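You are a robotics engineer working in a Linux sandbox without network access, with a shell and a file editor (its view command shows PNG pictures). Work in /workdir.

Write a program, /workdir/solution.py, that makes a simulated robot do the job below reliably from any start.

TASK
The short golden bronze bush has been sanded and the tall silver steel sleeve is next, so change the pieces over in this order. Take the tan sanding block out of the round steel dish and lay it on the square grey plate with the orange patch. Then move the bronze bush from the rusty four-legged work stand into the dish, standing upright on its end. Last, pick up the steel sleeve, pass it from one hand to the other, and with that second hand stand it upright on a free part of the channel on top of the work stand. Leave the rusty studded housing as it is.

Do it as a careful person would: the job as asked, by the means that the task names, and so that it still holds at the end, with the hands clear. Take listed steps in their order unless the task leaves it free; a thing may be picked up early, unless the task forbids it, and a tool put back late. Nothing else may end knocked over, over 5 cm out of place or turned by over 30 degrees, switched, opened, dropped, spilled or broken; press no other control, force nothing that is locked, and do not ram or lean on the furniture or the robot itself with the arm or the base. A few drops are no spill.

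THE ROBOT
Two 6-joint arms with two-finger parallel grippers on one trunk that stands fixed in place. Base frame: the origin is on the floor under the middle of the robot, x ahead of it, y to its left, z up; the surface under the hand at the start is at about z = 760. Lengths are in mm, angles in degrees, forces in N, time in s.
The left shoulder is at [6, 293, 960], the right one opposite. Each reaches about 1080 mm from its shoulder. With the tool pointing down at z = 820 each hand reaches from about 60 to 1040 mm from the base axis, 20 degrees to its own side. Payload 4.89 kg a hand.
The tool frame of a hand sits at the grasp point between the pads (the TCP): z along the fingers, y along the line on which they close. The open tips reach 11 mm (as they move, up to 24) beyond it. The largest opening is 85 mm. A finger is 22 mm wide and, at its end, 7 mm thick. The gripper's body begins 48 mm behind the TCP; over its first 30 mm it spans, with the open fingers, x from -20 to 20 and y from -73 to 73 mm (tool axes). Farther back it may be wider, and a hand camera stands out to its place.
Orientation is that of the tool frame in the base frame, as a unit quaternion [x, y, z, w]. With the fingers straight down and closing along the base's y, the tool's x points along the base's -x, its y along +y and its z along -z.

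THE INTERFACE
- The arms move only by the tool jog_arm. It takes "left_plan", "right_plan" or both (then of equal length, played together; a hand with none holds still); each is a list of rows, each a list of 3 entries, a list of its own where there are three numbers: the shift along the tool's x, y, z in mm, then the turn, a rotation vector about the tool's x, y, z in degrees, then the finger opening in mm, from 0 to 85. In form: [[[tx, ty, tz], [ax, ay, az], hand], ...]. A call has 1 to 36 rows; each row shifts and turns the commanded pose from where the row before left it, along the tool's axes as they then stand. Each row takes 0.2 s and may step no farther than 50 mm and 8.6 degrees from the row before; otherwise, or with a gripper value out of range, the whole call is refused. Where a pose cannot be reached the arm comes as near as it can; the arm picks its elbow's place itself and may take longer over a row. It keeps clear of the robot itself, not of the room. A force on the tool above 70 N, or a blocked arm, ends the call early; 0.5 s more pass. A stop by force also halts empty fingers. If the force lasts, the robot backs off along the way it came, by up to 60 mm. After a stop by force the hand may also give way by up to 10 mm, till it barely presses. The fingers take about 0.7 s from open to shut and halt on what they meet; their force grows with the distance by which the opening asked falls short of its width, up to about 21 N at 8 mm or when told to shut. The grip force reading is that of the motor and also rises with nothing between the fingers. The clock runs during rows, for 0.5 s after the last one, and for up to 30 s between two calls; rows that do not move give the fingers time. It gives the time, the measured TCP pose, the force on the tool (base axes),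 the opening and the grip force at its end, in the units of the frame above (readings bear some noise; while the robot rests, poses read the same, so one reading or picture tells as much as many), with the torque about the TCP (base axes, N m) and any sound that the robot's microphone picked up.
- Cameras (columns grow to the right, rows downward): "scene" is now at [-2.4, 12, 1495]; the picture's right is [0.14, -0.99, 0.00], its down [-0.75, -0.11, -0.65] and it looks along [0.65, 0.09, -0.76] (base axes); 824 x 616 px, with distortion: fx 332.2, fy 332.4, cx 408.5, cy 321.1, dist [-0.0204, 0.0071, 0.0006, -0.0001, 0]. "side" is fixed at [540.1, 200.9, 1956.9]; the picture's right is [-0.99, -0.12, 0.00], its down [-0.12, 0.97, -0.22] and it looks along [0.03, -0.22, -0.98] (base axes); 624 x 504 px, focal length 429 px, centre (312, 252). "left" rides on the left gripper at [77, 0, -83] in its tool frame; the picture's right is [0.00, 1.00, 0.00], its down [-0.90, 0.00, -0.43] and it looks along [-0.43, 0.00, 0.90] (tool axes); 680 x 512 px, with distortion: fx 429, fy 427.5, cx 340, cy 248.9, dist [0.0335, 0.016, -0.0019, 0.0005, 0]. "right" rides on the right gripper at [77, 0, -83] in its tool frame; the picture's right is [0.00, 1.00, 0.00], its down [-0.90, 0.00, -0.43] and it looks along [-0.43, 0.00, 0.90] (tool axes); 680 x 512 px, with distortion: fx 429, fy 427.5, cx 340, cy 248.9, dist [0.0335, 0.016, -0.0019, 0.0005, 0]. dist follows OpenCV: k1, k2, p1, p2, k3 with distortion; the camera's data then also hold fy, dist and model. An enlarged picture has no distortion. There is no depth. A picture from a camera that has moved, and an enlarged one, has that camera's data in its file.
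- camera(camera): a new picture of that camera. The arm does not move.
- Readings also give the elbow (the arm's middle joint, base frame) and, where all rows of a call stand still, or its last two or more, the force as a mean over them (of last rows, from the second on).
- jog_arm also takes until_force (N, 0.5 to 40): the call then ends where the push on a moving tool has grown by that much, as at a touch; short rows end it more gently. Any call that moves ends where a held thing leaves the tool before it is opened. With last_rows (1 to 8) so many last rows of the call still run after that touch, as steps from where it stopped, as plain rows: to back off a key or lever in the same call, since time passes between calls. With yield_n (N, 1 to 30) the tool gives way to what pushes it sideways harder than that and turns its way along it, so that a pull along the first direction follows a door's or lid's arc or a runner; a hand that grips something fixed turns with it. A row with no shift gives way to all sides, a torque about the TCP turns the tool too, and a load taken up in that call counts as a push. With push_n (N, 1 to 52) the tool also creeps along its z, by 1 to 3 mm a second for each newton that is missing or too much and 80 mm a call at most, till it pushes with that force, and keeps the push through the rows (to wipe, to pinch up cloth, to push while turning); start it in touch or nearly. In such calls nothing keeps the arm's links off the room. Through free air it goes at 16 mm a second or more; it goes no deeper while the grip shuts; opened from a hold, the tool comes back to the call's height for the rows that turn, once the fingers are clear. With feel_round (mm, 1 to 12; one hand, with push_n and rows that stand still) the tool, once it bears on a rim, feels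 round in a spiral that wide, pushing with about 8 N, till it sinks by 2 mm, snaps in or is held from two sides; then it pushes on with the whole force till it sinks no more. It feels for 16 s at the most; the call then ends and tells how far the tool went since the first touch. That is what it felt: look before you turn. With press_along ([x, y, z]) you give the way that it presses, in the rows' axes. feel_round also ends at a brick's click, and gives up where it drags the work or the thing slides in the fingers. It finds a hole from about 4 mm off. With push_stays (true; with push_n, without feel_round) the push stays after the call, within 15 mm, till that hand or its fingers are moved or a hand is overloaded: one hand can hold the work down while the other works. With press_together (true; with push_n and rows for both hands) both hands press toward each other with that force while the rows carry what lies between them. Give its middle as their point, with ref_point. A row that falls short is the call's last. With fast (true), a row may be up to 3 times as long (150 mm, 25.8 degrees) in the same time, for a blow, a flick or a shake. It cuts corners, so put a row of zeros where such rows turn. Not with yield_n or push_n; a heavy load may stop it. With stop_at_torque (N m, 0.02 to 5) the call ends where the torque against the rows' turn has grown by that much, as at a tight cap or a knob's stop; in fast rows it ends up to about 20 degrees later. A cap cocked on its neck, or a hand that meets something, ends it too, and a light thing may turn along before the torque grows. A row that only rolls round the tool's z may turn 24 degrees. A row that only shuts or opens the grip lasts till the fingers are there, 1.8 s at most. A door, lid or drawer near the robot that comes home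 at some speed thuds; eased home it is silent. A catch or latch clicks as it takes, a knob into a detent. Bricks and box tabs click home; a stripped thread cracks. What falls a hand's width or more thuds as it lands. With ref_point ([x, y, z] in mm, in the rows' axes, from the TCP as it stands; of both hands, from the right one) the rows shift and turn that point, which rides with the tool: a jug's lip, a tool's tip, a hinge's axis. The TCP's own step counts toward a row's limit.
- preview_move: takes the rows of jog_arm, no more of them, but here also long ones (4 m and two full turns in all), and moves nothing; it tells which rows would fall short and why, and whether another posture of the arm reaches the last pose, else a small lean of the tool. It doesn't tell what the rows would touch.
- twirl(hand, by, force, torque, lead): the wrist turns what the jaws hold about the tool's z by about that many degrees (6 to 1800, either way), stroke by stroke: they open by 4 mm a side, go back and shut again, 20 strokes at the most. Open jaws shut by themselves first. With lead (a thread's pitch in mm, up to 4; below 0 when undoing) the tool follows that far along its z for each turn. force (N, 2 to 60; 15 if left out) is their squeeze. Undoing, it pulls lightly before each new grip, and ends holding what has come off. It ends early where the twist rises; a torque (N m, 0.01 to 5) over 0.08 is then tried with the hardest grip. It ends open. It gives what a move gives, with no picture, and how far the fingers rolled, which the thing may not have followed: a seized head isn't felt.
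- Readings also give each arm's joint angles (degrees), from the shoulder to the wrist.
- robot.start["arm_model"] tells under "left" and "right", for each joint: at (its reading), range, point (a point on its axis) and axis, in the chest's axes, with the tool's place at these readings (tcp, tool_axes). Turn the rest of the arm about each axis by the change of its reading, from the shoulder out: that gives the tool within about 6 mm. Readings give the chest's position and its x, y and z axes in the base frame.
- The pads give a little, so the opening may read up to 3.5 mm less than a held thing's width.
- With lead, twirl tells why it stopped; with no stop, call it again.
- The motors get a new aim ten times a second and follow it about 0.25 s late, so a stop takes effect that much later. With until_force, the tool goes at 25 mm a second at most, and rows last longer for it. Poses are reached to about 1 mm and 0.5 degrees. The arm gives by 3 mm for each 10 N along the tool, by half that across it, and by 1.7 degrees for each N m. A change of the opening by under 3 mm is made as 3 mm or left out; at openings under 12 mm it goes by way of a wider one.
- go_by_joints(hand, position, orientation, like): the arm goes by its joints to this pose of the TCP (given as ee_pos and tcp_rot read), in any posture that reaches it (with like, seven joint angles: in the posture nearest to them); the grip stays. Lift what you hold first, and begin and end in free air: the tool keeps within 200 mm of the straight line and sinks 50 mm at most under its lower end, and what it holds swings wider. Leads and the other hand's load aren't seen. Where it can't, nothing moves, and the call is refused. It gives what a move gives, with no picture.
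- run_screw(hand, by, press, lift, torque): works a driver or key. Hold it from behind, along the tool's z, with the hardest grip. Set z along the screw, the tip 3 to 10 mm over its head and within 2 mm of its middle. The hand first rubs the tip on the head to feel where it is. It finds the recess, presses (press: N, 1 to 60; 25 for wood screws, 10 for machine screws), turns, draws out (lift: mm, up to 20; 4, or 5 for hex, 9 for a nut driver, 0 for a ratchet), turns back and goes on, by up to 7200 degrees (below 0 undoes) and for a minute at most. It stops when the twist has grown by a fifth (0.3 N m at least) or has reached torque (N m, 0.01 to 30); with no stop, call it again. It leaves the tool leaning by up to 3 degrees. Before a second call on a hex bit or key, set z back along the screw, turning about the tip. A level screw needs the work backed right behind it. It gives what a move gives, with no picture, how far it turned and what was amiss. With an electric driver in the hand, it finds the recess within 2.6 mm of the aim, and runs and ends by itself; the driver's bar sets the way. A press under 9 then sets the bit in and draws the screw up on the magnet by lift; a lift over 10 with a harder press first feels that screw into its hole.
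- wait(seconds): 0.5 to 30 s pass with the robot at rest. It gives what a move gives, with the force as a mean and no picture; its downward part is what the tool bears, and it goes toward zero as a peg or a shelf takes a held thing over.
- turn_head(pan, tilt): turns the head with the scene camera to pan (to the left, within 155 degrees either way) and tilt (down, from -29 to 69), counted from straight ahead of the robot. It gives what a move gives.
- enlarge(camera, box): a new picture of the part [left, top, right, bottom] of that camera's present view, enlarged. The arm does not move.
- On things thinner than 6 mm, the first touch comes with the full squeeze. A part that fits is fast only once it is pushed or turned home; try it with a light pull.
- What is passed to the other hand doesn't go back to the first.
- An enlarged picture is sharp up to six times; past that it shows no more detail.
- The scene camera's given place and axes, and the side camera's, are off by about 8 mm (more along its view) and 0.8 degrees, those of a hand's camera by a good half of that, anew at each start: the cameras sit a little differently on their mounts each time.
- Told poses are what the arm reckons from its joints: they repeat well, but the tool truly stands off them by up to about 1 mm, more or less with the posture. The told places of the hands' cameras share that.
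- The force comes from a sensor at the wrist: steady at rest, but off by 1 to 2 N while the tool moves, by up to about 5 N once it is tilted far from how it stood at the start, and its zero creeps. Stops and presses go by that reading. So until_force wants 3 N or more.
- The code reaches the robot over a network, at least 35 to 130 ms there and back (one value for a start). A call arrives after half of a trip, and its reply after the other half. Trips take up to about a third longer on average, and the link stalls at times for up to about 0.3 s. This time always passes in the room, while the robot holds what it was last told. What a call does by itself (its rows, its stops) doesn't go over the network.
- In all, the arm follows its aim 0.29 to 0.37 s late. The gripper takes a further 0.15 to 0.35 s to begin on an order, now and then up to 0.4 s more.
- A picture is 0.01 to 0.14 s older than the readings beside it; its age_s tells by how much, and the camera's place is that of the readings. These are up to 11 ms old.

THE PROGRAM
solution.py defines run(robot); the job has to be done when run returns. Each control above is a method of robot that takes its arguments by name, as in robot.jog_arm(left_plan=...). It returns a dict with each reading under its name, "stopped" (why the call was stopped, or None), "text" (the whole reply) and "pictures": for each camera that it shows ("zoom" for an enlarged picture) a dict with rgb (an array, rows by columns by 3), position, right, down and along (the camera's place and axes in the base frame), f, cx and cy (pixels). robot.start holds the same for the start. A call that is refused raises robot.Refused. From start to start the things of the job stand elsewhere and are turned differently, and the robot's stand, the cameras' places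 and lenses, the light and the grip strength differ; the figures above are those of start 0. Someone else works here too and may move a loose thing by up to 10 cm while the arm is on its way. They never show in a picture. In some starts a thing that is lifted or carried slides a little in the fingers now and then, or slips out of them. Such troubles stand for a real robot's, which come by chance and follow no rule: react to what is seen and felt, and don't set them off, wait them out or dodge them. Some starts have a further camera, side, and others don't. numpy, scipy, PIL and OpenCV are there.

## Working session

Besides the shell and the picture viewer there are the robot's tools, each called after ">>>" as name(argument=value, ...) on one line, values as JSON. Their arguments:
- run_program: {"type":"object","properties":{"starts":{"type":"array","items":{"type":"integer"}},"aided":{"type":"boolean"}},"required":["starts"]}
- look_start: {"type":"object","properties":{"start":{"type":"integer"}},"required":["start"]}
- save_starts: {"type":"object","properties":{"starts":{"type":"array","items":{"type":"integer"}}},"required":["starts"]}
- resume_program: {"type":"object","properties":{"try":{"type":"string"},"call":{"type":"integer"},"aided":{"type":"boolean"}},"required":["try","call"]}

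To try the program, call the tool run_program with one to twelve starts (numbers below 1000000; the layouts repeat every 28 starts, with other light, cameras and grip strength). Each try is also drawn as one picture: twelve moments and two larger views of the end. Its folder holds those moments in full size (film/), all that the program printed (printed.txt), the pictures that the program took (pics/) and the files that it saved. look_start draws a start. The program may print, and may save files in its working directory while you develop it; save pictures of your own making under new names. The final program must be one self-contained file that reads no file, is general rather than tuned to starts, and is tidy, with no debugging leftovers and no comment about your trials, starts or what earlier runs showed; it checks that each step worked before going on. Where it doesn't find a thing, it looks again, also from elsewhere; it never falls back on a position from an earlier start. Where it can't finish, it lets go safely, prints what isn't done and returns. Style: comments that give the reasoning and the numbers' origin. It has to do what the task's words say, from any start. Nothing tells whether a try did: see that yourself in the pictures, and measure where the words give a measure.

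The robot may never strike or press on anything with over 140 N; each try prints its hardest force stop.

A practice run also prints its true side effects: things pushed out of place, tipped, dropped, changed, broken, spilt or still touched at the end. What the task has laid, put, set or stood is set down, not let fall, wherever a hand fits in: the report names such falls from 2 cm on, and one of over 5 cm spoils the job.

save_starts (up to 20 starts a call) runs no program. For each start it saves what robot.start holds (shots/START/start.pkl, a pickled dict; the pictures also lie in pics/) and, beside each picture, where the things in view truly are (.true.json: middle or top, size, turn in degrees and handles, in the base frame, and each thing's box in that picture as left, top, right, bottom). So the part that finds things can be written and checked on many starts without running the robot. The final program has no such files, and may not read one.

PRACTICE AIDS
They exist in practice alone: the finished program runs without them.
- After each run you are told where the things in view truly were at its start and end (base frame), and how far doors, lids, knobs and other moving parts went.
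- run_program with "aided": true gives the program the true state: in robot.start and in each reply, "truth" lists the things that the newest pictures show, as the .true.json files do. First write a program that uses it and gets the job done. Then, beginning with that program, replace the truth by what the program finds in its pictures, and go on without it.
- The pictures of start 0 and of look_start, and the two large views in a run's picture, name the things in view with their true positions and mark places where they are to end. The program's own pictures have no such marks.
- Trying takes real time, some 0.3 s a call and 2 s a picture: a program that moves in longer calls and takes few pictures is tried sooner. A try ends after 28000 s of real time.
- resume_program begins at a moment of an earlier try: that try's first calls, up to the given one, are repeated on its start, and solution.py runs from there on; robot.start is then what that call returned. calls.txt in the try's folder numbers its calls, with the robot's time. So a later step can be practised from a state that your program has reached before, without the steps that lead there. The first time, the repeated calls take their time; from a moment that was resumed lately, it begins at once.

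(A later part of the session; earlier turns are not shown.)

```bash
cd /workdir && ls && wc -l src/*.py && cat build.sh mkinj.sh && cat inj.py
```

```text
aid1_body.py
ba.py
build.sh
dbg.py
e1.py
e2.py
e3.py
ed.py
ev.sh
ex_head.py
geo.py
inj.py
inj_now.py
kin.py
lg.sh
mkinj.sh
mm.py
mont.py
mounts.pkl
o.png
o2.png
pics
plan0.py
rp.py
runs
rv.py
shots
solution.py
src
src_v1
src_v2
start0
t1.py
t2.py
t3.py
t4.py
t_cal.py
t_col.py
t_common.py
t_find.py
t_st.py
t_stand.py
t_stand2.py
tab.py
x25.npy
   59 src/a_head.py
  172 src/b_view.py
  214 src/c_shapes.py
  162 src/d_arm.py
  265 src/e_room.py
  557 src/f_job.py
 1429 total
#!/bin/sh
cd /workdir; cat src/*.py > solution.py
[ "$1" = final ] || cat dbg.py $1 >> solution.py
python -m pyflakes solution.py 2>/dev/null; python -c "import ast;ast.parse(open('solution.py').read())"
#!/bin/sh
cd /workdir; sed "s/__PLAN__/$1/" inj.py > inj_now.py; ./build.sh inj_now.py

# ---- practice only: lets go of things part-way through a carry
_PLAN = __PLAN__
_tr = Job.carry
def _tr2(self, arm, goal, cruise=0.0):
    if not hasattr(self, '_todo'):
        key = int(abs(self.robot.start['left_ee_pos'][0] * 10 + self.robot.start['right_ee_pos'][1] * 70))
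        self._rng = np.random.default_rng(key)
        self._todo = [(s, a, self._rng.uniform(lo, hi)) for s, a, lo, hi in _PLAN]
    for item in self._todo:
        if arm.load and item[0] in arm.load.shape.name and item[1] in (None, arm.name):
            self._todo.remove(item)
            arm.go(raised(arm.pose(), 18), 5)
            own = np.vstack([gripper_balls(arm.width(), arm.width()), arm.load.balls()])
            r = self.room.route(arm, arm.pose(), goal, own, arm.load, cruise)
            d = np.cumsum(np.linalg.norm(np.diff(np.vstack([arm.pose(), r])[:, :3], axis=0), axis=1))
            arm.follow(r[:int(np.searchsorted(d, item[2] * d[-1])) + 1])
            _l('INJECT', item, _t(arm.held())); print('INJECT', item[0], arm.held().centre)
            z = [[0, 0, 0], [0, 0, 0]]
            self.robot.jog_arm(**{arm.name + '_plan': [z + [arm.width() + 9]] * 5})
            self.readings.update(self.robot.jog_arm(**{arm.name + '_plan': [z + [0]] * 2}))
            raise Setback('let go for practice')
    return _tr(self, arm, goal, cruise)
Job.carry = _tr2
```

```bash
cd /workdir && cat src/a_head.py src/b_view.py
```

```text
"""Changes the work pieces over: sanding block to the plate, bush to the dish, sleeve to the stand.

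The program first surveys the bench. That calibrates the cameras against each other, maps the
clutter, and finds the things of the job by fitting their outlines to the pictures. Each grip and
each route is then chosen for its clearance in that model. A thing is watched until the fingers
close on it, carried low, set down by touch and looked at again. Whatever has been moved, has
slipped or doesn't rest as it should is searched for and fetched anew.

Lengths are in mm, angles in degrees, forces in N. A pose of a hand is (x, y, z, heading, tilt):
the fingers lean by `tilt` from straight down toward `heading` and close along a level line.
"""
import copy
import itertools
from collections import namedtuple

import cv2
import numpy as np
from scipy import ndimage
from scipy.optimize import least_squares, minimize
from scipy.spatial.distance import cdist
from scipy.spatial.transform import Rotation

EAST, NORTH, UP = np.eye(3)
BENCH = 760.0                        # the height of the bench top, from the robot's data
AREA = (280.0, -760.0, 1160.0, 680.0)  # x and y from, x and y to: all that the hands can reach
WIDEST = 85.0                        # the grippers' largest opening
UPRIGHT = 6                          # a smaller lean is within the error of a fit; none can rest so
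SURE = 0.36                          # true outlines score 0.4 to 0.8, chance ones under 0.3
FAIR = 0.27                          # enough for a thing that is just where it was expected


class Setback(Exception):
    """A try went wrong in a way that a new look and another try can mend."""


class Stuck(Exception):
    """The job can't be finished."""


def unit(v):
    return v / np.maximum(np.linalg.norm(v, axis=-1, keepdims=True), 1e-9)


def wrapped(angle):
    return (angle + 180) % 360 - 180


def bearing(v):
    return np.degrees(np.arctan2(v[..., 1], v[..., 0]))


def turned(yaw, pitch=0.0, roll=0.0):
    return Rotation.from_euler("ZYX", [yaw, pitch, roll], degrees=True).as_matrix()


def square(reach, step):
    """Level shifts on a grid, up to `reach` either way."""
    ticks = np.arange(step / 2 - reach, reach, step)
    return np.array([(x, y, 0.0) for x in ticks for y in ticks])


# ---------------------------------------------------------------------------------- pictures

class View:
    """An undistorted picture, and its camera's place as corrected by the mount's error."""

    def __init__(self, picture, mount):
        self.matrix = np.array([[picture["f"], 0, picture["cx"] - 0.5],
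                                [0, picture.get("fy", picture["f"]), picture["cy"] - 0.5],
                                [0, 0, 1.0]])
        rgb = np.ascontiguousarray(picture["rgb"], np.uint8)
        free = np.ones(rgb.shape[:2], np.uint8)
        if picture.get("dist") is not None:
            rgb, free = (cv2.undistort(image, self.matrix, np.array(picture["dist"], float))
                         for image in (rgb, free))
        self.told = (np.array(picture["position"], float),
                     np.array([picture[key] for key in ("right", "down", "along")], float).T)
        self.correct(mount)
        self.free = cv2.erode(free, np.ones((5, 5), np.uint8), borderValue=0)
        # In logarithms, contrast and hue don't depend on the exposure; 12 quiets the dark grain.
        self.log = np.log(rgb.astype(np.float32) + 12)
        self.edge_maps = {}

    def correct(self, mount):
        """`mount` is the camera's shift and turn from its told place, in its own axes."""
        position, axes = self.told
        self.position = position + axes @ mount[:3]
        self.axes = axes @ Rotation.from_rotvec(mount[3:], degrees=True).as_matrix()

    def without(self, balls):
        """A copy in which the pixels of these balls (x, y, z, radius) count as unseen."""
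        view = copy.copy(self)
        view.free, view.edge_maps = self.free.copy(), {}
        for ball in balls:
            (u, v), depth = self.project(ball[:3])
            if depth > ball[3] + 10 and max(abs(u), abs(v)) < 5000:
                cv2.circle(view.free, (int(u), int(v)), int(1.15 * self.matrix[0, 0] * ball[3] / depth + 5), 0, -1)
        return view

    def project(self, points):
        q = (points - self.position) @ (self.axes @ self.matrix.T)
        return q[..., :2] / np.maximum(q[..., 2:], 1.0), q[..., 2]

    def on_bench(self, pixels):
        rays = np.c_[pixels, np.ones(len(pixels))] @ np.linalg.inv(self.matrix).T @ self.axes.T
        return self.position + rays * ((BENCH - self.position[2]) / rays[:, 2:])

    def flatten(self, image, z, cell):
        """The image as it falls on the level z over AREA: columns along x, rows along y."""
        corner = np.array([AREA[0], AREA[1], z]) - self.position
        warp = self.matrix @ self.axes.T @ np.c_[cell * EAST, cell * NORTH, corner]
        size = int((AREA[2] - AREA[0]) / cell), int((AREA[3] - AREA[1]) / cell)
        return cv2.warpPerspective(image, warp, size, flags=cv2.INTER_LINEAR | cv2.WARP_INVERSE_MAP)

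    def texture(self):
        """The fine pattern at even contrast, which the arms' soft shadows leave unchanged."""
        grey = self.log.mean(axis=2)
        band = cv2.GaussianBlur(grey, (0, 0), 1.1) - cv2.GaussianBlur(grey, (0, 0), 4.5)
        return band / np.sqrt(cv2.GaussianBlur(band * band, (0, 0), 4.5) + 0.004 ** 2) * self.free

    def edges(self, level):
        """For the picture halved `level` times: edge direction (2), visibility and warmth.

        The direction is that of the doubled angle, so that dark-to-light and light-to-dark count
        alike and plain grain cancels out. Its length is about 1 on the crest of any clear edge.
        Warmth is log(red / blue).
        """
        if level not in self.edge_maps:
            image, free = self.log, self.free.astype(np.float32)
            for _ in range(level):
                image, free = cv2.pyrDown(image), cv2.pyrDown(free)
            image = cv2.GaussianBlur(image, (0, 0), 0.7)
            gx, gy = (cv2.Sobel(image, -1, k, 1 - k, scale=1 / 8) for k in (1, 0))
            xx, xy, yy = ((a * b).mean(axis=2) for a, b in ((gx, gx), (gx, gy), (gy, gy)))
            scale = free / (cv2.dilate(xx + yy, np.ones((3, 3))) + 0.025 ** 2)
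            doubled = cv2.GaussianBlur(np.dstack([(xx - yy) * scale, 2 * xy * scale]), (0, 0), 0.8)
            self.edge_maps[level] = np.dstack([1.4 * doubled, free, image[..., 0] - image[..., 2]])
        return self.edge_maps[level]

    def evidence(self, thing, shifts, grain):
        """For each shift of the thing, the shares of its outline that lie on edges and that are in
        sight, and of its skin that have the right hue and are in sight. `grain` is the tolerance."""
        eye = thing.local(self.position)
        outline, skin = thing.shape.outline(eye), thing.shape.skin(eye)
        n = len(outline)
        points = thing.placed(np.vstack([outline[:, :3], skin[:, :3]]))
        pixels, depth = self.project(points + shifts[:, None])
        pixels[depth < 30] = -99
        middle = np.array(self.free.shape[::-1]) / 2
        if not (np.abs(pixels - middle) < middle).all(axis=2).any():
            return np.zeros((4, len(shifts)))
        along = self.project(thing.placed(outline[:, :3] + outline[:, 3:]))[0] - self.project(points[:n])[0]
        length = np.minimum(np.linalg.norm(along, axis=1), 60)
        normal = 2 * np.arctan2(along[:, 0], -along[:, 1])
        # An edge's crest is about 2.8 px wide at any level.
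        level = int(np.clip(np.ceil(np.log2(grain * self.matrix[0, 0] / np.linalg.norm(eye) / 2.8)), 0, 3))
        a, b, seen, warmth = cv2.split(
            cv2.remap(self.edges(level), (pixels / 2 ** level).astype(np.float32), None, cv2.INTER_LINEAR))
        on_edge = a[:, :n] @ (length * np.cos(normal)) + b[:, :n] @ (length * np.sin(normal))
        in_sight = seen[:, :n] @ length
        whole = np.maximum(in_sight, min(length.sum(), 500) + 1e-6)  # from near by, 500 px are plenty
        off_hue = np.maximum(skin[:, 3] - warmth[:, n:], warmth[:, n:] - skin[:, 4])
        return np.array([on_edge / whole, in_sight / whole,
                         (np.clip(1 - off_hue / 0.1, 0, 1) * seen[:, n:]).mean(axis=1),
                         seen[:, n:].mean(axis=1)])


def bench_matches(views):
    """Pixels of the same patches of bench, for each pair of views."""
    cell, half, reach = 1.5, 16, 22  # patches of 48 mm; uncalibrated views disagree by under 33 mm
    maps = [(v.flatten(v.texture(), BENCH, cell), v.flatten(v.free, BENCH, cell)) for v in views]
    edge, matches = half + reach, []
    for i, j in itertools.combinations(range(len(views)), 2):
        if np.linalg.norm(views[i].told[0] - views[j].told[0]) < 20:
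            continue
        both = cv2.erode(maps[i][1] & maps[j][1], np.ones((2 * half + 9,) * 2, np.uint8))
        pairs = []
        for r, c in edge + 2 * half * np.argwhere(both[edge:-edge:2 * half, edge:-edge:2 * half]):
            s = cv2.matchTemplate(maps[j][0][r - edge:r + edge, c - edge:c + edge],
                                  maps[i][0][r - half:r + half, c - half:c + half], cv2.TM_CCOEFF_NORMED)
            _, best, _, (u, v) = cv2.minMaxLoc(s)
            if best > 0.5 and 0 < min(u, v) and max(u, v) < 2 * reach:
                shift = [k - reach + (a - b) / (2 * (a + b - 2 * best) - 1e-9)  # a parabola's top
                         for k, a, b in ((u, s[v, u - 1], s[v, u + 1]), (v, s[v - 1, u], s[v + 1, u]))]
                pairs.append([(c, r), np.add((c, r), shift)])
        if pairs:
            spots = np.insert(np.array(pairs) * cell + AREA[:2], 2, BENCH, axis=2)
            matches.append((i, j, views[i].project(spots[:, 0])[0], views[j].project(spots[:, 1])[0]))
    return matches


def calibrate(views, cameras):
    """Finds the mount errors with which all views agree on the bench, and corrects the views.

    Returns the errors by camera, and how many patches then agree within a millimetre.
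    """
    names = sorted(set(cameras))
    # The robot's data give 8 mm and 0.8 degrees for the head, a good half of that for a hand.
    spread = np.concatenate([np.repeat([8, 0.8], 3) * (1 if name == "scene" else 0.55) for name in names])
    x = np.zeros(len(spread))

    def misfit(x):
        for view, name in zip(views, cameras):
            view.correct(x.reshape(-1, 6)[names.index(name)])
        gaps = [(views[i].on_bench(a) - views[j].on_bench(b))[:, :2].ravel() for i, j, a, b in matches]
        return np.concatenate([x / spread] + gaps)

    for scales in ((6.0, 2.0), (1.0, 0.5)):  # ever less heed to patches that lie above the bench
        matches = bench_matches(views)
        for scale in scales:
            x = least_squares(misfit, x, loss="cauchy", f_scale=scale, x_scale=spread).x
        gaps = misfit(x)[len(x):].reshape(-1, 2)
    return dict(zip(names, x.reshape(-1, 6))), int((np.linalg.norm(gaps, axis=1) < 1).sum())


def height_map(views, cell):
    """The height over the bench at which the views' textures agree best; NaN where they never do."""
    window = (7, 7)
    textures = [np.dstack([view.texture(), view.free.astype(np.float32)]) for view in views]
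    best, heights = 0.3, np.nan  # a correlation must beat chance by 0.3
    for height in np.arange(0, 200, 4.0):
        total = power = count = 0
        for view, texture in zip(views, textures):
            flat, seen = cv2.split(view.flatten(texture, BENCH + height, cell))
            total, power, count = total + flat, power + flat * flat, count + seen
        count, power = cv2.erode(count, np.ones(window)), cv2.blur(power, window)
        agree = (cv2.blur(total * total, window) - power) / np.maximum((count - 1) * (power + 0.05 * count), 1e-3)
        chance = 0.55 / np.sqrt(np.maximum(count * (count - 1) / 2, 1))
        agree = np.where(count > 1.9, agree - chance, 0)
        heights, best = np.where(agree > best, height, heights), np.maximum(best, agree)
    return heights
```

```bash
cd /workdir && cat src/c_shapes.py src/d_arm.py
```

```text
# ------------------------------------------------------------------------------------ things
# An outline is a list of points with the step to the next one. A skin is a list of points with
# the range of warmth to be seen there. A solid is a function that gives the distance from it.

def line(a, b, n):
    a, b = np.array(a, float), np.array(b, float)
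    return np.c_[a + np.outer((np.arange(n) + 0.5) / n, b - a), np.tile((b - a) / n, (n, 1))]


def arc(radius, z, n, middle=0.0, half=np.pi, centre=(0, 0)):
    angle = middle + half * ((2 * np.arange(n) + 1) / n - 1)
    c, s, step = np.cos(angle), np.sin(angle), 2 * half * radius / n
    return np.c_[centre[0] + radius * c, centre[1] + radius * s, np.full(n, z), -step * s, step * c, np.zeros(n)]


def rectangle(x, y, z, corner=0):
    return np.vstack([line((s * x, corner - y, z), (s * x, y - corner, z), 10) for s in (-1, 1)]
                     + [line((corner - x, s * y, z), (x - corner, s * y, z), 10) for s in (-1, 1)])


def painted(points, warmth):
    return np.c_[points[:, :3], np.tile(warmth, (len(points), 1))]


def box(*ranges):
    middle, half = np.mean(ranges, axis=1), np.ptp(ranges, axis=1) / 2

    def distance(points):
        out = np.abs(points - middle) - half
        return np.linalg.norm(np.maximum(out, 0), axis=1) + np.minimum(out.max(axis=1), 0)
    return distance


def ring(radii, heights):
    section = box(radii, heights)
    return lambda points: section(np.c_[np.hypot(points[:, 0], points[:, 1]), points[:, 2]])


class Shape:
    """A thing's looks and bulk. `bound` is a radius round it, `balls` fill one that is carried."""

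    def __init__(self, name, bound, solids, edges=None, hues=None, balls=None):
        self.name, self.bound, self.solids = name, bound, solids
        self.edges, self.hues, self.balls = edges, hues, balls

    def outline(self, eye):
        return self.edges

    def skin(self, eye):
        return self.hues


class Tube(Shape):
    """A tube round the z axis; its outline depends on where it is seen from."""

    def __init__(self, name, radius, bore, length, side_hue, rim_hue):
        self.radius, self.bore, self.end = radius, bore, length / 2
        self.side_hue, self.rim_hue = side_hue, rim_hue
        balls = [(*p[:3], 9) for z in np.linspace(9 - self.end, self.end - 9, int(length / 25) + 1)
                 for p in arc(radius - 9, z, 6)]
        super().__init__(name, np.hypot(radius, self.end), [ring((bore, radius), (-self.end, self.end))],
                         balls=np.array(balls))

    def outline(self, eye):
        near, facing = np.copysign(self.end, eye[2]), np.arctan2(eye[1], eye[0])
        half = np.arccos(self.radius / max(np.hypot(eye[0], eye[1]), self.radius))
        parts = [arc(self.radius, -near, 8, facing, half)]
        if abs(eye[2]) > self.end:
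            parts += [arc(self.radius, near, 20), arc(self.bore, near, 16)]
        else:
            parts += [arc(self.radius, near, 12, facing, half)]
        for angle in (facing - half, facing + half):
            flank = self.radius * np.cos(angle), self.radius * np.sin(angle)
            parts.append(line((*flank, -near), (*flank, near), int(self.end / 5) + 3))
        return np.vstack(parts)

    def skin(self, eye):
        near, facing = np.copysign(self.end, eye[2]), np.arctan2(eye[1], eye[0])
        parts = [painted(arc(self.radius, k * near, 3, facing, 1.2), self.side_hue) for k in (-0.6, 0, 0.6)]
        if abs(eye[2]) > self.end + 0.3 * np.hypot(eye[0], eye[1]):
            parts.append(painted(arc((self.radius + self.bore) / 2, near, 8), self.rim_hue))
        return np.vstack(parts)


# The sizes and hues are measured on the parts themselves. The bench's warmth is 0.3 to 0.45.
BRONZE, RUST, STEEL, CORK = (0.7, 1.7), (0.5, 1.7), (-0.2, 0.36), (0.35, 0.8)
BUSH = Tube("bronze bush", 24.5, 20, 50, side_hue=BRONZE, rim_hue=(0.45, 1.6))
SLEEVE = Tube("steel sleeve", 20, 10, 170, side_hue=(-0.2, 0.55), rim_hue=STEEL)  # mirrors the bench
BLOCK = Shape("sanding block", 65, [box((-55, 55), (-31, 31), (-15, 15))],
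              edges=rectangle(54.5, 30.5, 14, 4), hues=painted(rectangle(42, 20, 15)[::3], CORK),
              balls=np.array(list(itertools.product(np.linspace(-45, 45, 6), (-21, 0, 21), (-5, 5), [10]))))
# The plate, the dish and the stand have their origin in the middle of the face that bears things.
PLATE = Shape("grey plate", 97, [box((-68, 68), (-68, 68), (-14, 0))],
              edges=np.vstack([rectangle(68, 68, 0, 12)]
                              + [arc(4, 0, 8, centre=hole) for hole in itertools.product((-55.5, 55.5), repeat=2)]),
              hues=np.vstack([painted(arc(60, 0, 12), (-0.2, 0.24)), painted(arc(15, 0, 6), RUST)]))
DISH = Shape("steel dish", 83, [ring((-66, 66), (-14, 0)), ring((63, 71), (-8, 14)), ring((69, 77), (12, 29))],
             edges=arc(75, 28, 48), hues=painted(arc(62, 16, 16), STEEL))
# The stand's x runs across the channel, from its low wall to its high one.
STAND = Shape("work stand", 300,
              [box((-56, -45), (-128, 128), (-5, 44)), box((-55, 55), (-128, 128), (-5, 0)),
               box((51, 60), (-128, 128), (-5, 28)), box((56, 68), (-128, 128), (25, 61)),
               box((-119, 152), (-145, 138), (-33, -5))]
              + [box(x, y, (-205, -5)) for x in ((-119, -88), (121, 152)) for y in ((-145, -113), (107, 138))],
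              edges=np.vstack([line((-116, -140, -6), (-117, 137, -6), 16), line((-116, -100, -32), (-117, 100, -32), 12),
                               line((-89, -110, -5), (-89, 110, -5), 14), line((-118, 137, -7), (152, 139, -6), 16),
                               line((-118, -144, -4), (-50, -144, -4), 5), line((-49, -126, 43), (-49, 127, 43), 16),
                               line((-55, -126, -5), (-56, 127, -5), 16), line((63, 20, 60), (64, 128, 60), 8),
                               line((-55, 127, -5), (-49, 127, 43), 4), line((-55, -128, -5), (-47, -126, 43), 4),
                               line((53, 128, 0), (62, 128, 58), 4), line((-118, 134, -35), (-115, 134, -205), 10),
                               line((-118, 107, -35), (-116, 107, -205), 10),
                               line((-114, -141, -35), (-114, -141, -205), 10)]),
              hues=painted(np.vstack([line((-52, -110, 20), (-52, 110, 20), 8),
                                      line((-103, -120, -5), (-103, 120, -5), 8)]), RUST))
# The housing has its origin in its top flange; the second solid covers the studs.
HOUSING = Shape("studded housing", 80, [ring((-55, 55), (-54, 1)), ring((-44, 44), (0, 22))],
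                edges=np.vstack([arc(52, 0, 40)] + [arc(52, z, 20, np.pi, 1.4) for z in (-9, -44)]),
                hues=painted(arc(45, 0, 12), (0.3, 1.7)))
PLATE_TOP, DISH_FLOOR, CHANNEL_FLOOR = BENCH + 14, BENCH + 14, BENCH + 205
# The housing is wider than the channel and lies aslant on one wall, its top off the middle.
HOUSING_TOP, HOUSING_OFF, HOUSING_LEAN = 72, 16, 24
CHANNEL_END = 127


class Thing:
    """A shape in a place, with the score that the pictures gave it there."""

    def __init__(self, shape, centre, axes, score=0.0):
        self.shape, self.centre, self.axes, self.score = shape, np.array(centre, float), axes, score

    def local(self, points):
        return (points - self.centre) @ self.axes

    def placed(self, points):
        return self.centre + points @ self.axes.T

    def shifted(self, shift, score=0.0):
        return Thing(self.shape, self.centre + shift, self.axes, score)

    def lean(self):
        """The angle from upright, whichever end is up."""
        return np.degrees(np.arccos(min(1.0, abs(self.axes[2, 2]))))

    def succeeding(self, last):
        """A tube that was `last` elsewhere, with z toward the end that was its top. The ends look
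        alike, but one that has toppled has its top away from where it stood."""
        top = UP if self.lean() < 60 else self.centre - last.centre if last.lean() < 60 else last.axes[:, 2]
        sign = np.copysign(1, top @ self.axes[:, 2])
        return Thing(self.shape, self.centre, self.axes * (1, sign, sign), self.score)

    def balls(self):
        return np.c_[self.placed(self.shape.balls[:, :3]), self.shape.balls[:, 3]]

    def foot(self):
        """The height of a carried shape's lowest point."""
        rise = np.abs(self.axes[2])
        if isinstance(self.shape, Tube):
            return self.centre[2] - self.shape.end * rise[2] - self.shape.radius * np.hypot(*rise[:2])
        return self.centre[2] - rise @ (self.shape.balls[-1, :3] + self.shape.balls[-1, 3])

    def resting(self, spot):
        """The thing as it is turned, with its foot on that spot."""
        return self.shifted(spot - (*self.centre[:2], self.foot()))

    def distance(self, points):
        """From each point to the thing; beyond 120 mm a lower bound will do."""
        local = self.local(points)
        result = np.sqrt(np.einsum("ij,ij->i", local, local)) - self.shape.bound
        near = result < 120
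        result[near] = np.min([solid(local[near]) for solid in self.shape.solids], axis=0)
        return result

    def in_sight(self, views):
        return sum(view.evidence(self, np.zeros((1, 3)), 3.0)[1, 0] for view in views)

    def scores(self, views, grain, shifts=np.zeros((1, 3)), doubt=0.05):
        """The share of the outline on edges, lessened by wrong hues and where little is in sight."""
        on_edge, outline, on_hue, skin = np.sum([view.evidence(self, shifts, grain) for view in views], axis=0)
        return on_edge / np.maximum(outline + doubt, 0.5) * (0.25 + 0.75 * (on_hue + 0.05) / (skin + 0.05))


def search(views, seeds, shifts, grain, keep=1):
    """The best distinct places among all shifts of all seeds."""
    hits = []
    for seed in seeds:
        scores = seed.scores(views, grain, shifts, doubt=0.4)
        hits.append(seed.shifted(shifts[scores.argmax()], scores.max()))
    kept = []
    for hit in sorted(hits, key=lambda hit: -hit.score):
        if len(kept) < keep and all(np.linalg.norm(hit.centre - other.centre) > 15
                                    or np.abs(hit.axes - other.axes).max() > 0.4 for other in kept):
            kept.append(hit)
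    return kept


def fit(views, thing, slides=(EAST, NORTH), spins=(), grains=(3.0, 1.0)):
    """Refines a place, by shifts along `slides` and turns about `spins`, from coarse to fine."""
    slides, spins = np.reshape(slides, (-1, 3)), np.reshape(spins, (-1, 3))

    def moved(x):
        turn = Rotation.from_rotvec(x[len(slides):] @ spins / thing.shape.bound)  # x is mm at its edge
        return Thing(thing.shape, thing.centre + x[:len(slides)] @ slides, turn.as_matrix() @ thing.axes)

    x = np.zeros(len(slides) + len(spins))
    corners = np.vstack([np.eye(len(x)), np.full(len(x), -1 / len(x))])
    for grain in grains:
        x = minimize(lambda x: -moved(x).scores(views, grain)[0], x, method="Nelder-Mead",
                     options=dict(initial_simplex=x + 0.7 * grain * corners, xatol=grain / 8, fatol=1,
                                  maxfev=50 * len(x))).x
    best = moved(x)
    best.score = best.scores(views, 2.0)[0]
    return best


# -------------------------------------------------------------------------------------- arms

CAMERA_AT, CAMERA_AIM = np.array([77.0, 0, -83]), np.array([-0.43, 0, 0.90])  # in the tool's axes


def tool_axes(poses):
    heading, tilt = np.radians(poses[..., 3]), np.radians(poses[..., 4])
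    z = np.stack([np.sin(tilt) * np.cos(heading), np.sin(tilt) * np.sin(heading), -np.cos(tilt)], -1)
    y = np.stack([-np.sin(heading), np.cos(heading), 0 * heading], -1)
    return np.stack([np.cross(y, z), y, z], -1)


def pose_of(position, axes):
    heading = bearing(axes[:, 1]) - 90
    return np.r_[position, heading, np.degrees(np.arctan2(axes[:, 2] @ turned(heading)[:, 0], -axes[2, 2]))]


def poses_at(point, inside, headings, tilts):
    """Poses of all headings and tilts that have the point at `inside` in the tool's axes."""
    poses = np.array([(*point, heading, tilt) for heading in headings for tilt in tilts], float)
    poses[:, :3] -= tool_axes(poses) @ inside
    return poses


def backed(poses, distance):
    return np.concatenate([poses[..., :3] - distance * tool_axes(poses)[..., 2], poses[..., 3:]], -1)


def raised(poses, height):
    return poses + (0, 0, height, 0, 0)


def gripper_balls(opening, closed):
    """Balls that fill the gripper, with the fingers as long as they get at the opening `closed`."""
    h = opening / 2
    tip = np.sqrt(57.15 ** 2 - (closed / 2 - 4.7) ** 2) - 31.9  # they swing on 57 mm links: 11 to 25 mm
    balls = [(0, 0, -68, 20), (0, 0, -105, 38), (0, 0, -135, 40), (0, 0, -165, 42), (0, 0, -200, 44),
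             (77, 0, -90, 26), (48, 0, -112, 16)]  # the body and the camera
    for side in (-1, 1):
        balls += [(x, side * (h + 3.5), tip - back, 4) for x in (-7, 0, 7) for back in (4, 12, 21, 31)]
        balls += [(0, side * (h + 8), tip - back, 8) for back in (20, 32)]
        balls += [(0, side * y, z, 13) for y, z in ((h + 11, tip - 44), (h + 20, tip - 54),
                                                    (h / 2 + 40, tip / 2 - 70), (60, -87))]
        balls += [(x, side * y, z, 10) for x in (-10, 10) for y, z in ((h / 2 + 12, -58), (12, -60), (35, -80))]
    return np.array(balls, float)


class Arm:
    """One arm: its model, its moves and what it holds (`load`, a Thing in the tool's axes)."""

    def __init__(self, robot, readings, name):
        self.robot, self.readings, self.name = robot, readings, name
        self.side = 1 if name == "left" else -1
        self.base = np.array([60.0, 420 * self.side, 960])  # as the links below: from arm_model
        self.opening, self.load, self.load_width = WIDEST, None, 0.0

    def frame(self):
        return (np.array(self.readings[self.name + "_ee_pos"], float),
                Rotation.from_quat(self.readings[self.name + "_tcp_rot"]).as_matrix())

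    def pose(self):
        return self.unwound(pose_of(*self.frame()))

    def width(self):
        return float(np.clip(self.readings[self.name + "_gripper_width"], 0, WIDEST))

    def emptied(self):
        """Whether the fingers, which keep squeezing, have gone on past the load's width."""
        return bool(self.load) and self.width() < self.load_width - 3

    def held(self):
        position, axes = self.frame()
        return Thing(self.load.shape, position + axes @ self.load.centre, axes @ self.load.axes)

    def hold(self, thing):
        position, axes = self.frame()
        self.load = Thing(thing.shape, (thing.centre - position) @ axes, axes.T @ thing.axes)

    def joints(self, poses):
        """The arm's bearing, its joints from the wrist to the shoulder, and the slack: about how
        many mm the tool is from the end of the reach, a joint's stop or a locked wrist."""
        axes = tool_axes(poses)
        wrist = poses[..., :3] - 242 * axes[..., 2]
        out = wrist - self.base
        angle = np.radians(bearing(out)) + self.side * np.arcsin(
            133.3 / np.maximum(np.hypot(out[..., 0], out[..., 1]), 134))
        across = np.stack([-np.sin(angle), np.cos(angle), 0 * angle], -1)
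        link = unit(np.cross(axes[..., 2], across))
        knuckle = wrist - 99.7 * link
        end = knuckle + 133.3 * self.side * across
        span = np.linalg.norm(end - self.base, axis=-1, keepdims=True)
        way = (end - self.base) / span
        forward = np.clip((span ** 2 + 425 ** 2 - 392.2 ** 2) / (2 * span), -425, 425)
        elbow = self.base + forward * way + np.sqrt(425 ** 2 - forward ** 2) * np.cross(way, across)
        sideways = np.degrees(np.arcsin(np.clip((axes[..., 2] * across).sum(-1), -1, 1)))
        roll = np.degrees(np.arccos(np.clip(-(link * axes[..., 0]).sum(-1), -1, 1)))
        slack = np.min([805 - span[..., 0], span[..., 0] - 250, 3 * (70 - np.abs(sideways)),
                        3 * (168 - roll), wrist[..., 0] - 170], axis=0)
        inward = -138 * self.side * across
        return np.degrees(angle), (wrist, knuckle, end, elbow, elbow + inward, self.base + inward), slack

    def unwound(self, pose):
        """The heading counted so that turning to it doesn't pass the wrist's stop."""
        ahead = self.joints(pose)[0]
        return np.r_[pose[:3], ahead + wrapped(pose[3] - ahead), pose[4]]

    def balls(self, poses, own, whole=False):
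        """The balls `own` (in the tool's axes) and those of the wrist and forearm, at each pose."""
        joints = self.joints(poses)[1]
        links = [(0, 2, 50), (1, 3, 50), (2, 8 if whole else 4, 45)] + [(3, 3, 62), (4, 8, 58)] * whole
        limb = [(joints[k] + (joints[k + 1] - joints[k]) * i / n, r) for k, n, r in links for i in range(n)]
        centres = np.concatenate([poses[..., None, :3] + own[:, :3] @ np.swapaxes(tool_axes(poses), -1, -2),
                                  np.stack([centre for centre, _ in limb], -2)], -2)
        radii = np.broadcast_to(np.r_[own[:, 3], [r for _, r in limb]], centres.shape[:-1])
        return np.concatenate([centres, radii[..., None]], -1)

    def body(self):
        return self.balls(self.pose(), gripper_balls(self.width(), self.width()), whole=True)

    def jog(self, rows, **options):
        """Plays rows. Returns whether a touch ended them; a lost load is a Setback."""
        for first in range(0, len(rows), 36):
            reply = self.robot.jog_arm(**{self.name + "_plan": rows[first:first + 36]}, **options)
            self.readings.update(reply)
            why = reply["stopped"] or ""
            if "left the tool" in why or self.emptied():
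                raise Setback("what was held has slipped out of the fingers")
            if why:
                return True
        return False

    def follow(self, poses, **options):
        """Goes through the poses, a row each. Returns whether a touch ended the move."""
        position, axes = self.frame()
        rows = []
        for pose in poses:
            shift, turn = pose[:3] - position, Rotation.from_matrix(axes.T @ tool_axes(pose))
            parts = int(max(np.linalg.norm(shift) / 48, np.degrees(turn.magnitude()) / 8.3)) + 1
            part = Rotation.from_rotvec(turn.as_rotvec() / parts)
            for _ in range(parts):
                rows.append([(shift / parts @ axes).tolist(), part.as_rotvec(degrees=True).tolist(), self.opening])
                axes = axes @ part.as_matrix()
            position = pose[:3]
        if self.jog(rows, **options):
            return True
        reached, turned_to = self.frame()
        if np.linalg.norm(reached - position) > 8 or np.abs(turned_to - axes).max() > 0.08:
            raise Setback(f"the {self.name} hand fell short of its aim")
        return False

    def go(self, pose, step, **options):
        """A straight move in rows of `step` mm; a degree counts as 4 mm, as it does at the wrist."""
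        start = self.pose()
        way = self.unwound(pose) - start
        rows = int(max(np.linalg.norm(way[:3]), 4 * np.abs(way[3:]).max()) / step) + 1
        return self.follow(start + np.outer(np.arange(1, rows + 1) / rows, way), **options)

    def fingers(self, opening):
        self.opening = float(opening)
        self.jog([[[0, 0, 0], [0, 0, 0], self.opening]] * 2)
```

```bash
cd /workdir && cat src/e_room.py
```

```text
# ---------------------------------------------------------------------------------- planning

BARRED = 1e4       # the cost of what can't be done
RUN_UP = 110       # a hand comes to a thing, and leaves it, along its fingers by this much
ALL_WAYS, BOTH_WAYS = np.arange(-180, 180, 10), np.array([0, 180])

# `load` is the thing in the tool's axes once the hand has risen by `hoist`; `width` is what the
# fingers close on.
Grip = namedtuple("Grip", "cost arm pose opening width load hoist")
# Where a thing is to go: what bears it (None for the bench), how high its foot comes in, and
# whether it is to stand (lean 0) or to lie (90).
Place = namedtuple("Place", "support spot hover lean", defaults=[0])


def crowding(gaps):
    """The cost of the gaps to the obstacles (last axis). The model is good to about 2 mm, so the
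    cost is steep under 10 mm, with a long tail that keeps the hands off things where they can be."""
    gaps = np.maximum(gaps, -5)
    return (100 * np.exp(-gaps / 5) + 4 * np.exp(-gaps / 30)).sum(-1) + BARRED * (gaps.min(-1) < 1)


def strain(arm, poses):
    """The cost of an awkward posture, and of a forearm that swings out past the surveyed bench."""
    _, joints, slack = arm.joints(poses)
    return (30 * np.exp(-np.maximum(slack, 0) / 25) + BARRED * (slack < 0)
            + 0.15 * np.maximum(np.abs(joints[2][..., 1]) - 480, 0))


def tilt_for(load, lean=0):
    """The tilt at which the hand holds its load at that lean; None for a tube held by its ends."""
    x, y, z = load.axes[:, 2]
    return None if abs(y) > 0.7 else wrapped(2 * (np.degrees(np.arctan2(x, z)) + lean)) / 2


def holds(thing, height):
    """The ways to take a thing: a point of it, that point in the tool's axes, the hand's headings,
    the width to close on, and a surcharge. A standing tube is taken `height` above its middle."""
    shape, axis = thing.shape, thing.axes[:, 2] * np.copysign(1, thing.axes[2, 2])
    if shape is BLOCK:  # across its width, with the tips 6 or 13 mm short of its underside
        along = thing.axes[:, 0]
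        return [(thing.centre + off * along, (0, 0, depth), bearing(along) + BOTH_WAYS, 62, 0.6 * abs(off) + surcharge)
                for off in (0, -18, 18, -36, 36) for depth, surcharge in ((10, 0), (17, 25))]
    width, along = 2 * shape.radius, bearing(axis) + BOTH_WAYS
    if thing.lean() < UPRIGHT:
        ways = [(thing.centre + height * axis, (0, 0, 8), ALL_WAYS, width, 0)]
        if shape is BUSH:  # by its wall, a finger in the bore, where there is no room round it
            ways += [(thing.centre + (shape.end - 8) * axis, (0, side * (shape.radius + shape.bore) / 2, 16),
                      ALL_WAYS, shape.radius - shape.bore, 25) for side in (-1, 1)]
        return ways
    ways = [(thing.centre, (0, 0, 11), along, width, 0)]  # held by its middle, it doesn't swing
    if shape is SLEEVE:  # held near an end, it swings between the pads until it hangs
        ways += [(thing.centre + off * axis, (0, 0, 11), along, width, 60 - 0.5 * abs(off))
                 for off in (58, 40, -58, -40)[:4 if thing.lean() > 80 else 2]]
    else:
        ways += [(thing.centre + off * axis, (0, 0, 13), along, width, 20) for off in (-12, 12)]
        if thing.lean() > 70:  # by its ends, only to bring it into the open
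            ways += [(thing.centre + 6 * UP, (0, 0, 8), along + 90, 2 * shape.end, 0)]
    return ways


def as_held(thing, point, pose):
    """How a thing taken at that point will sit in the hand, and how far the hand must rise first."""
    axes, centre, axis, hoist = tool_axes(pose), thing.centre, thing.axes[:, 2], 0
    if thing.shape is SLEEVE and thing.lean() >= UPRIGHT and (point != centre).any():
        off = (point - centre) @ axis
        centre, axis = point - abs(off) * UP, np.sign(off) * UP
        hoist = thing.centre[2] + 10 - (centre[2] - SLEEVE.end)  # clear of whatever it lay on
    x, y, z = axis @ axes
    # The flat pads square it up.
    squared = turned(0, 0, -90 * np.sign(y)) if abs(y) > 0.7 else turned(0, np.degrees(np.arctan2(x, z)))
    return Thing(thing.shape, (centre - pose[:3]) @ axes, squared), hoist


class Room:
    """What is known of the bench, and the choice of grips and routes in it."""

    CELL = 5.0

    def __init__(self, arms):
        self.arms, self.things, self.failed = arms, {}, []
        self.heights = self.fence = self.clutter = self.bare = None

    def map_bench(self, views):
        """Maps the heights, and the distance from the wall and the gate on the right. Both begin
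        where the bench ends, so the arms keep 30 mm inside a fence round the bench that was seen.
        The fence also takes in the robot, and the open room ahead and to the left."""
        self.heights = height_map(views, self.CELL / 2)[::2, ::2].T
        parts, _ = ndimage.label(ndimage.binary_opening(self.heights <= 10))
        bench = np.argwhere(parts == np.bincount(parts[parts > 0]).argmax())
        posts = (np.array([(-300, -680), (-300, 900), (1300, 900), (1300, 0)]) - AREA[:2]) / self.CELL
        hull = cv2.convexHull(np.vstack([bench, posts])[:, ::-1].astype(np.int32))
        inside = cv2.fillConvexPoly(np.zeros(parts.shape, np.uint8), hull, 1)
        self.fence = ndimage.distance_transform_edt(inside, sampling=self.CELL) - 30

    def map_clutter(self):
        """Maps the distance from all else that is on the bench, and from its edges."""
        cells = np.argwhere(np.ones(self.heights.shape)) * self.CELL + AREA[:2]
        known = np.any([thing.distance(np.insert(cells, 2, thing.centre[2] - 10, axis=1)) < 30
                        for thing in self.things.values()], axis=0).reshape(self.heights.shape)
        tops = ndimage.grey_opening(np.where(known, 0, np.nan_to_num(self.heights)), 3)  # drops stray matches
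        tops = ndimage.grey_closing(tops, 5)  # fills in what has no texture
        filled = (np.arange(0, 300, self.CELL) <= tops[..., None]) & (tops[..., None] > 10)
        filled[0, 0, 0] = True  # a distance needs something to count from
        self.clutter = ndimage.distance_transform_edt(~filled, sampling=self.CELL).astype(np.float32)
        bench = ndimage.binary_fill_holes(ndimage.binary_closing((self.heights <= 10) | known, iterations=3))
        self.bare = ndimage.distance_transform_edt(bench & (tops <= 10), sampling=self.CELL)

    def lookup(self, grid, points):
        cells = np.rint((points - (*AREA[:2], BENCH))[..., :grid.ndim] / self.CELL).astype(int)
        return grid[tuple(np.moveaxis(np.clip(cells, 0, np.array(grid.shape) - 1), -1, 0))]

    def gaps(self, balls, arm=None, without=()):
        """The gap between each set of balls and each obstacle: the bench, the fence, the clutter,
        the things but those `without`, and the arm other than `arm`."""
        points, radii = balls[..., :3].reshape(-1, 3), balls[..., 3]
        distances = [points[:, 2] - BENCH + 4]  # heights are surer than the rest
        distances += [self.lookup(grid, points) for grid in (self.fence, self.clutter) if grid is not None]
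        distances += [thing.distance(points) for shape, thing in self.things.items() if shape not in without]
        for other in self.arms:
            if arm and other is not arm:
                body = other.body()
                near = ((points > body[:, :3].min(0) - 150) & (points < body[:, :3].max(0) + 150)).all(1)
                distances.append(np.full(len(points), 150.0))
                distances[-1][near] = (cdist(points[near], body[:, :3]) - body[:, 3]).min(1)
        return np.stack([(d.reshape(radii.shape) - radii).min(-1) for d in distances], -1)

    def cost(self, arm, poses, own, lift=0, without=(), alone=False):
        """The cost of coming to each pose along the fingers and, with `lift`, from above."""
        ways = [backed(poses, k * RUN_UP) for k in (0, 0.1, 0.25, 0.5, 1)]
        ways += [raised(poses, k * lift) for k in (0.3, 1) if lift]
        cost = strain(arm, np.array(ways)).max(0)
        able = cost < BARRED
        if able.any():
            gaps = self.gaps(arm.balls(np.array(ways)[:, able], own), None if alone else arm, without)
            cost[able] += crowding(gaps.min(0))
        for pose in self.failed:  # what has failed once is tried another way, if there is one
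            cost += 60 * np.exp(-((wrapped(poses - pose) / (30, 30, 30, 15, 15)) ** 2).sum(-1))
        return cost

    def grips(self, arm, thing, height, tilt):
        """All grips of a thing, the best first. `tilt` is the hand's best once the thing is upright."""
        grips = []
        for point, inside, headings, width, surcharge in holds(thing, height):
            poses = poses_at(point, np.array(inside, float), headings, range(-75, 76, 5))
            for opening in {min(width + room, WIDEST) for room in ((17,) if width < 10 else (14, 26, 45))}:
                costs = self.cost(arm, poses, gripper_balls(opening, width), lift=40)
                for pose, cost in zip(poses[costs < BARRED], costs[costs < BARRED]):
                    load, hoist = as_held(thing, point, pose)
                    final = np.r_[pose[:4], pose[4] if tilt_for(load) is None else tilt_for(load)]
                    cost += surcharge + 0.3 * abs(final[4] - tilt)
                    cost += 150 * (tool_axes(final)[2] @ load.axes[:, 2] < -0.7)  # the other end up
                    cost += 0.03 * abs(arm.unwound(pose)[3] - arm.joints(pose)[0])
                    grips.append(Grip(cost, arm, pose, opening, width, load, hoist))
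        return sorted(grips, key=lambda grip: grip.cost)

    def poses_for(self, grip, place, headings):
        """Poses that put the load's foot on the place's spot."""
        tilt = tilt_for(grip.load, place.lean)
        tilt = grip.pose[4] if tilt is None else tilt
        axes = tool_axes(np.r_[place.spot, 0, tilt]) @ grip.load.axes
        return poses_at(Thing(grip.load.shape, place.spot, axes).resting(place.spot).centre,
                        grip.load.centre, headings, [tilt])

    def setting(self, grip, place, headings=ALL_WAYS):
        """The cost and the pose of the best way to set a load down there and let it go."""
        poses = self.poses_for(grip, place, headings)
        costs = self.cost(grip.arm, poses, gripper_balls(grip.opening, grip.width), lift=place.hover,
                          without=[grip.load.shape], alone=True)
        costs += 0.03 * np.abs([grip.arm.unwound(pose)[3] - grip.arm.unwound(grip.pose)[3] for pose in poses])
        costs += BARRED * (tilt_for(grip.load) is None and not place.lean)
        return costs.min(), poses[costs.argmin()]

    def open_spots(self, shape):
        """Spots on the bench within the reach of both hands, and the risk of each: what falls
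        there may roll to an edge or against another thing."""
        spots = square(300, 40) * (0.6, 1.1, 0) + (590, 60, BENCH)
        room = np.min([self.lookup(self.bare, spots)]
                      + [thing.distance(spots + 10 * UP) for other, thing in self.things.items()
                         if other is not shape], axis=0)
        spots, room = spots[room > 45], room[room > 45]
        return spots, 100 * np.exp(-room / 60)

    def spare_place(self, thing):
        spots, risks = self.open_spots(thing.shape)
        if not len(spots):
            raise Stuck("no part of the bench is free")
        return Place(None, spots[np.argmin(risks + 0.05 * np.linalg.norm(spots - thing.centre, axis=1))], 25)

    def meeting(self, grip, taker, tilt, drop, goal):
        """The giver's pose for the best hand-over on the way to the goal. The taker
        comes at `tilt` from 150 degrees round, `drop` lower: that leaves 15 mm between the hands."""
        spots, costs = self.open_spots(SLEEVE)
        costs = costs + 0.06 * (np.linalg.norm(spots - grip.pose[:3], axis=1) + np.linalg.norm(spots - goal, axis=1))
        best = BARRED, None
        for k in np.argsort(costs)[:40]:
            gives = self.poses_for(grip, Place(None, spots[k] + 35 * UP, 0), range(-180, 180, 15))
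            takes = np.vstack([poses_at(pose[:3] - drop * UP, np.zeros(3), [pose[3] + 150 * grip.arm.side], [tilt])
                               for pose in gives])
            total = costs[k] + sum(self.cost(arm, poses, gripper_balls(WIDEST, grip.width), without=[SLEEVE], alone=True)
                                   for arm, poses in ((grip.arm, gives), (taker, takes)))
            total += 0.1 * np.abs(wrapped(gives[:, 3] + 75 * grip.arm.side))  # each from its own side
            if total.min() < best[0]:
                best = total.min(), gives[total.argmin()]
        if best[1] is None:
            raise Stuck("there is no room for the hands to meet")
        return best[1]

    def route(self, arm, start, goal, own, load=None, cruise=0.0):
        """Poses, a row apart, from start to goal, slower where there is less room.

        An empty hand goes high, over anything that may have been moved. A load goes with its foot
        at `cruise` wherever it can, so that it has little way to fall, and round things rather
        than over them. Each of five bends in plan gets its best profile in height.
        """
        start, goal = arm.unwound(start), arm.unwound(goal)
        without = [load.shape] if load else []
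        levels = np.arange(BENCH + 10, 1320, 12.0)
        levels = np.unique(np.r_[levels[np.abs(levels[:, None] - (start[2], goal[2])).min(1) > 3], start[2], goal[2]])
        low, high = np.minimum(*np.indices((len(levels),) * 2)), np.maximum(*np.indices((len(levels),) * 2))
        way = goal - start
        share = np.r_[0, np.linspace(0, 1, int(max(np.linalg.norm(way[:2]), 3 * np.abs(way[3:]).max()) / 22) + 4), 1]
        best = np.inf, None
        for bend in (0, -70, 70, -150, 150):
            track = start + np.outer(share, way)
            track[:, :3] += np.outer(bend * np.sin(np.pi * share), turned(bearing(way))[:, 1])
            grid = np.repeat(track[:, None], len(levels), axis=1)
            grid[..., 2] = levels
            gap = self.gaps(arm.balls(grid, own), arm, without).min(-1)
            price = 1 + 300 * (gap < -4) + 300 * (arm.joints(grid)[2] < -6)
            if load:
                foot = grid[..., 2] + (tool_axes(track)[:, 2] @ load.balls()[:, :3].T - load.balls()[:, 3]).min(1)[:, None]
                price = price + (np.maximum(30 - gap, 0) / 5) ** 2 + np.maximum((foot - cruise) / 40, (cruise - foot) / 4)
                price += np.maximum(80 - self.lookup(self.bare, track[:, :3]), 0)[:, None] / 25
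            else:
                price = price + (np.maximum(60 - gap, 0) / 12) ** 2 + np.maximum(1020 - levels, 0) / 50
            total, origins = np.where(levels == start[2], 0, np.inf), []
            for k in range(1, len(track)):
                summed = np.r_[0, np.cumsum(price[k - 1] + price[k]) / 2]
                stride = np.hypot(np.linalg.norm((track[k] - track[k - 1]) * (1, 1, 0, 2, 2)), levels[high] - levels[low])
                through = total[:, None] + stride * (summed[high + 1] - summed[low]) / (high + 1 - low)
                origins.append(through.argmin(0))
                total = through.min(0)
            chosen = [int(np.argmax(levels == goal[2]))]
            if total[chosen[0]] < best[0]:
                for origin in origins[::-1]:
                    chosen.insert(0, origin[chosen[0]])
                best = total[chosen[-1]], grid[np.arange(len(track)), chosen]
            if bend == 0 and not load and (gap[np.arange(len(track)), chosen] > 40).all():
                break  # nothing is in the way
        return self.paced(arm, best[1], own, without, 28 if load else 45)

    def paced(self, arm, corners, own, without, longest):
        """Cuts a path into rows. The arm lags and so rounds corners by about a third of a row;
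        therefore no row is longer than the gap where it is."""
        marks = np.r_[0, np.cumsum(np.linalg.norm(np.diff(corners, axis=0) * (1, 1, 1, 5, 5), axis=1) + 1e-6)]
        fine = np.linspace(0, marks[-1], int(marks[-1] / 4) + 2)
        path = np.column_stack([np.interp(fine, marks, column) for column in corners.T])
        gap = self.gaps(arm.balls(path, own), arm, without).min(-1)
        if gap.min() < min(gap[0], 0) - 4:
            raise Setback(f"there is no clear way for the {arm.name} hand")
        rows = np.cumsum((fine[1] - fine[0]) / np.clip(ndimage.minimum_filter1d(gap, 5), 5, longest))
        ticks = np.linspace(rows[0], rows[-1], int(rows[-1] - rows[0]) + 2)[1:]
        return np.column_stack([np.interp(ticks, rows, column) for column in path.T])
```

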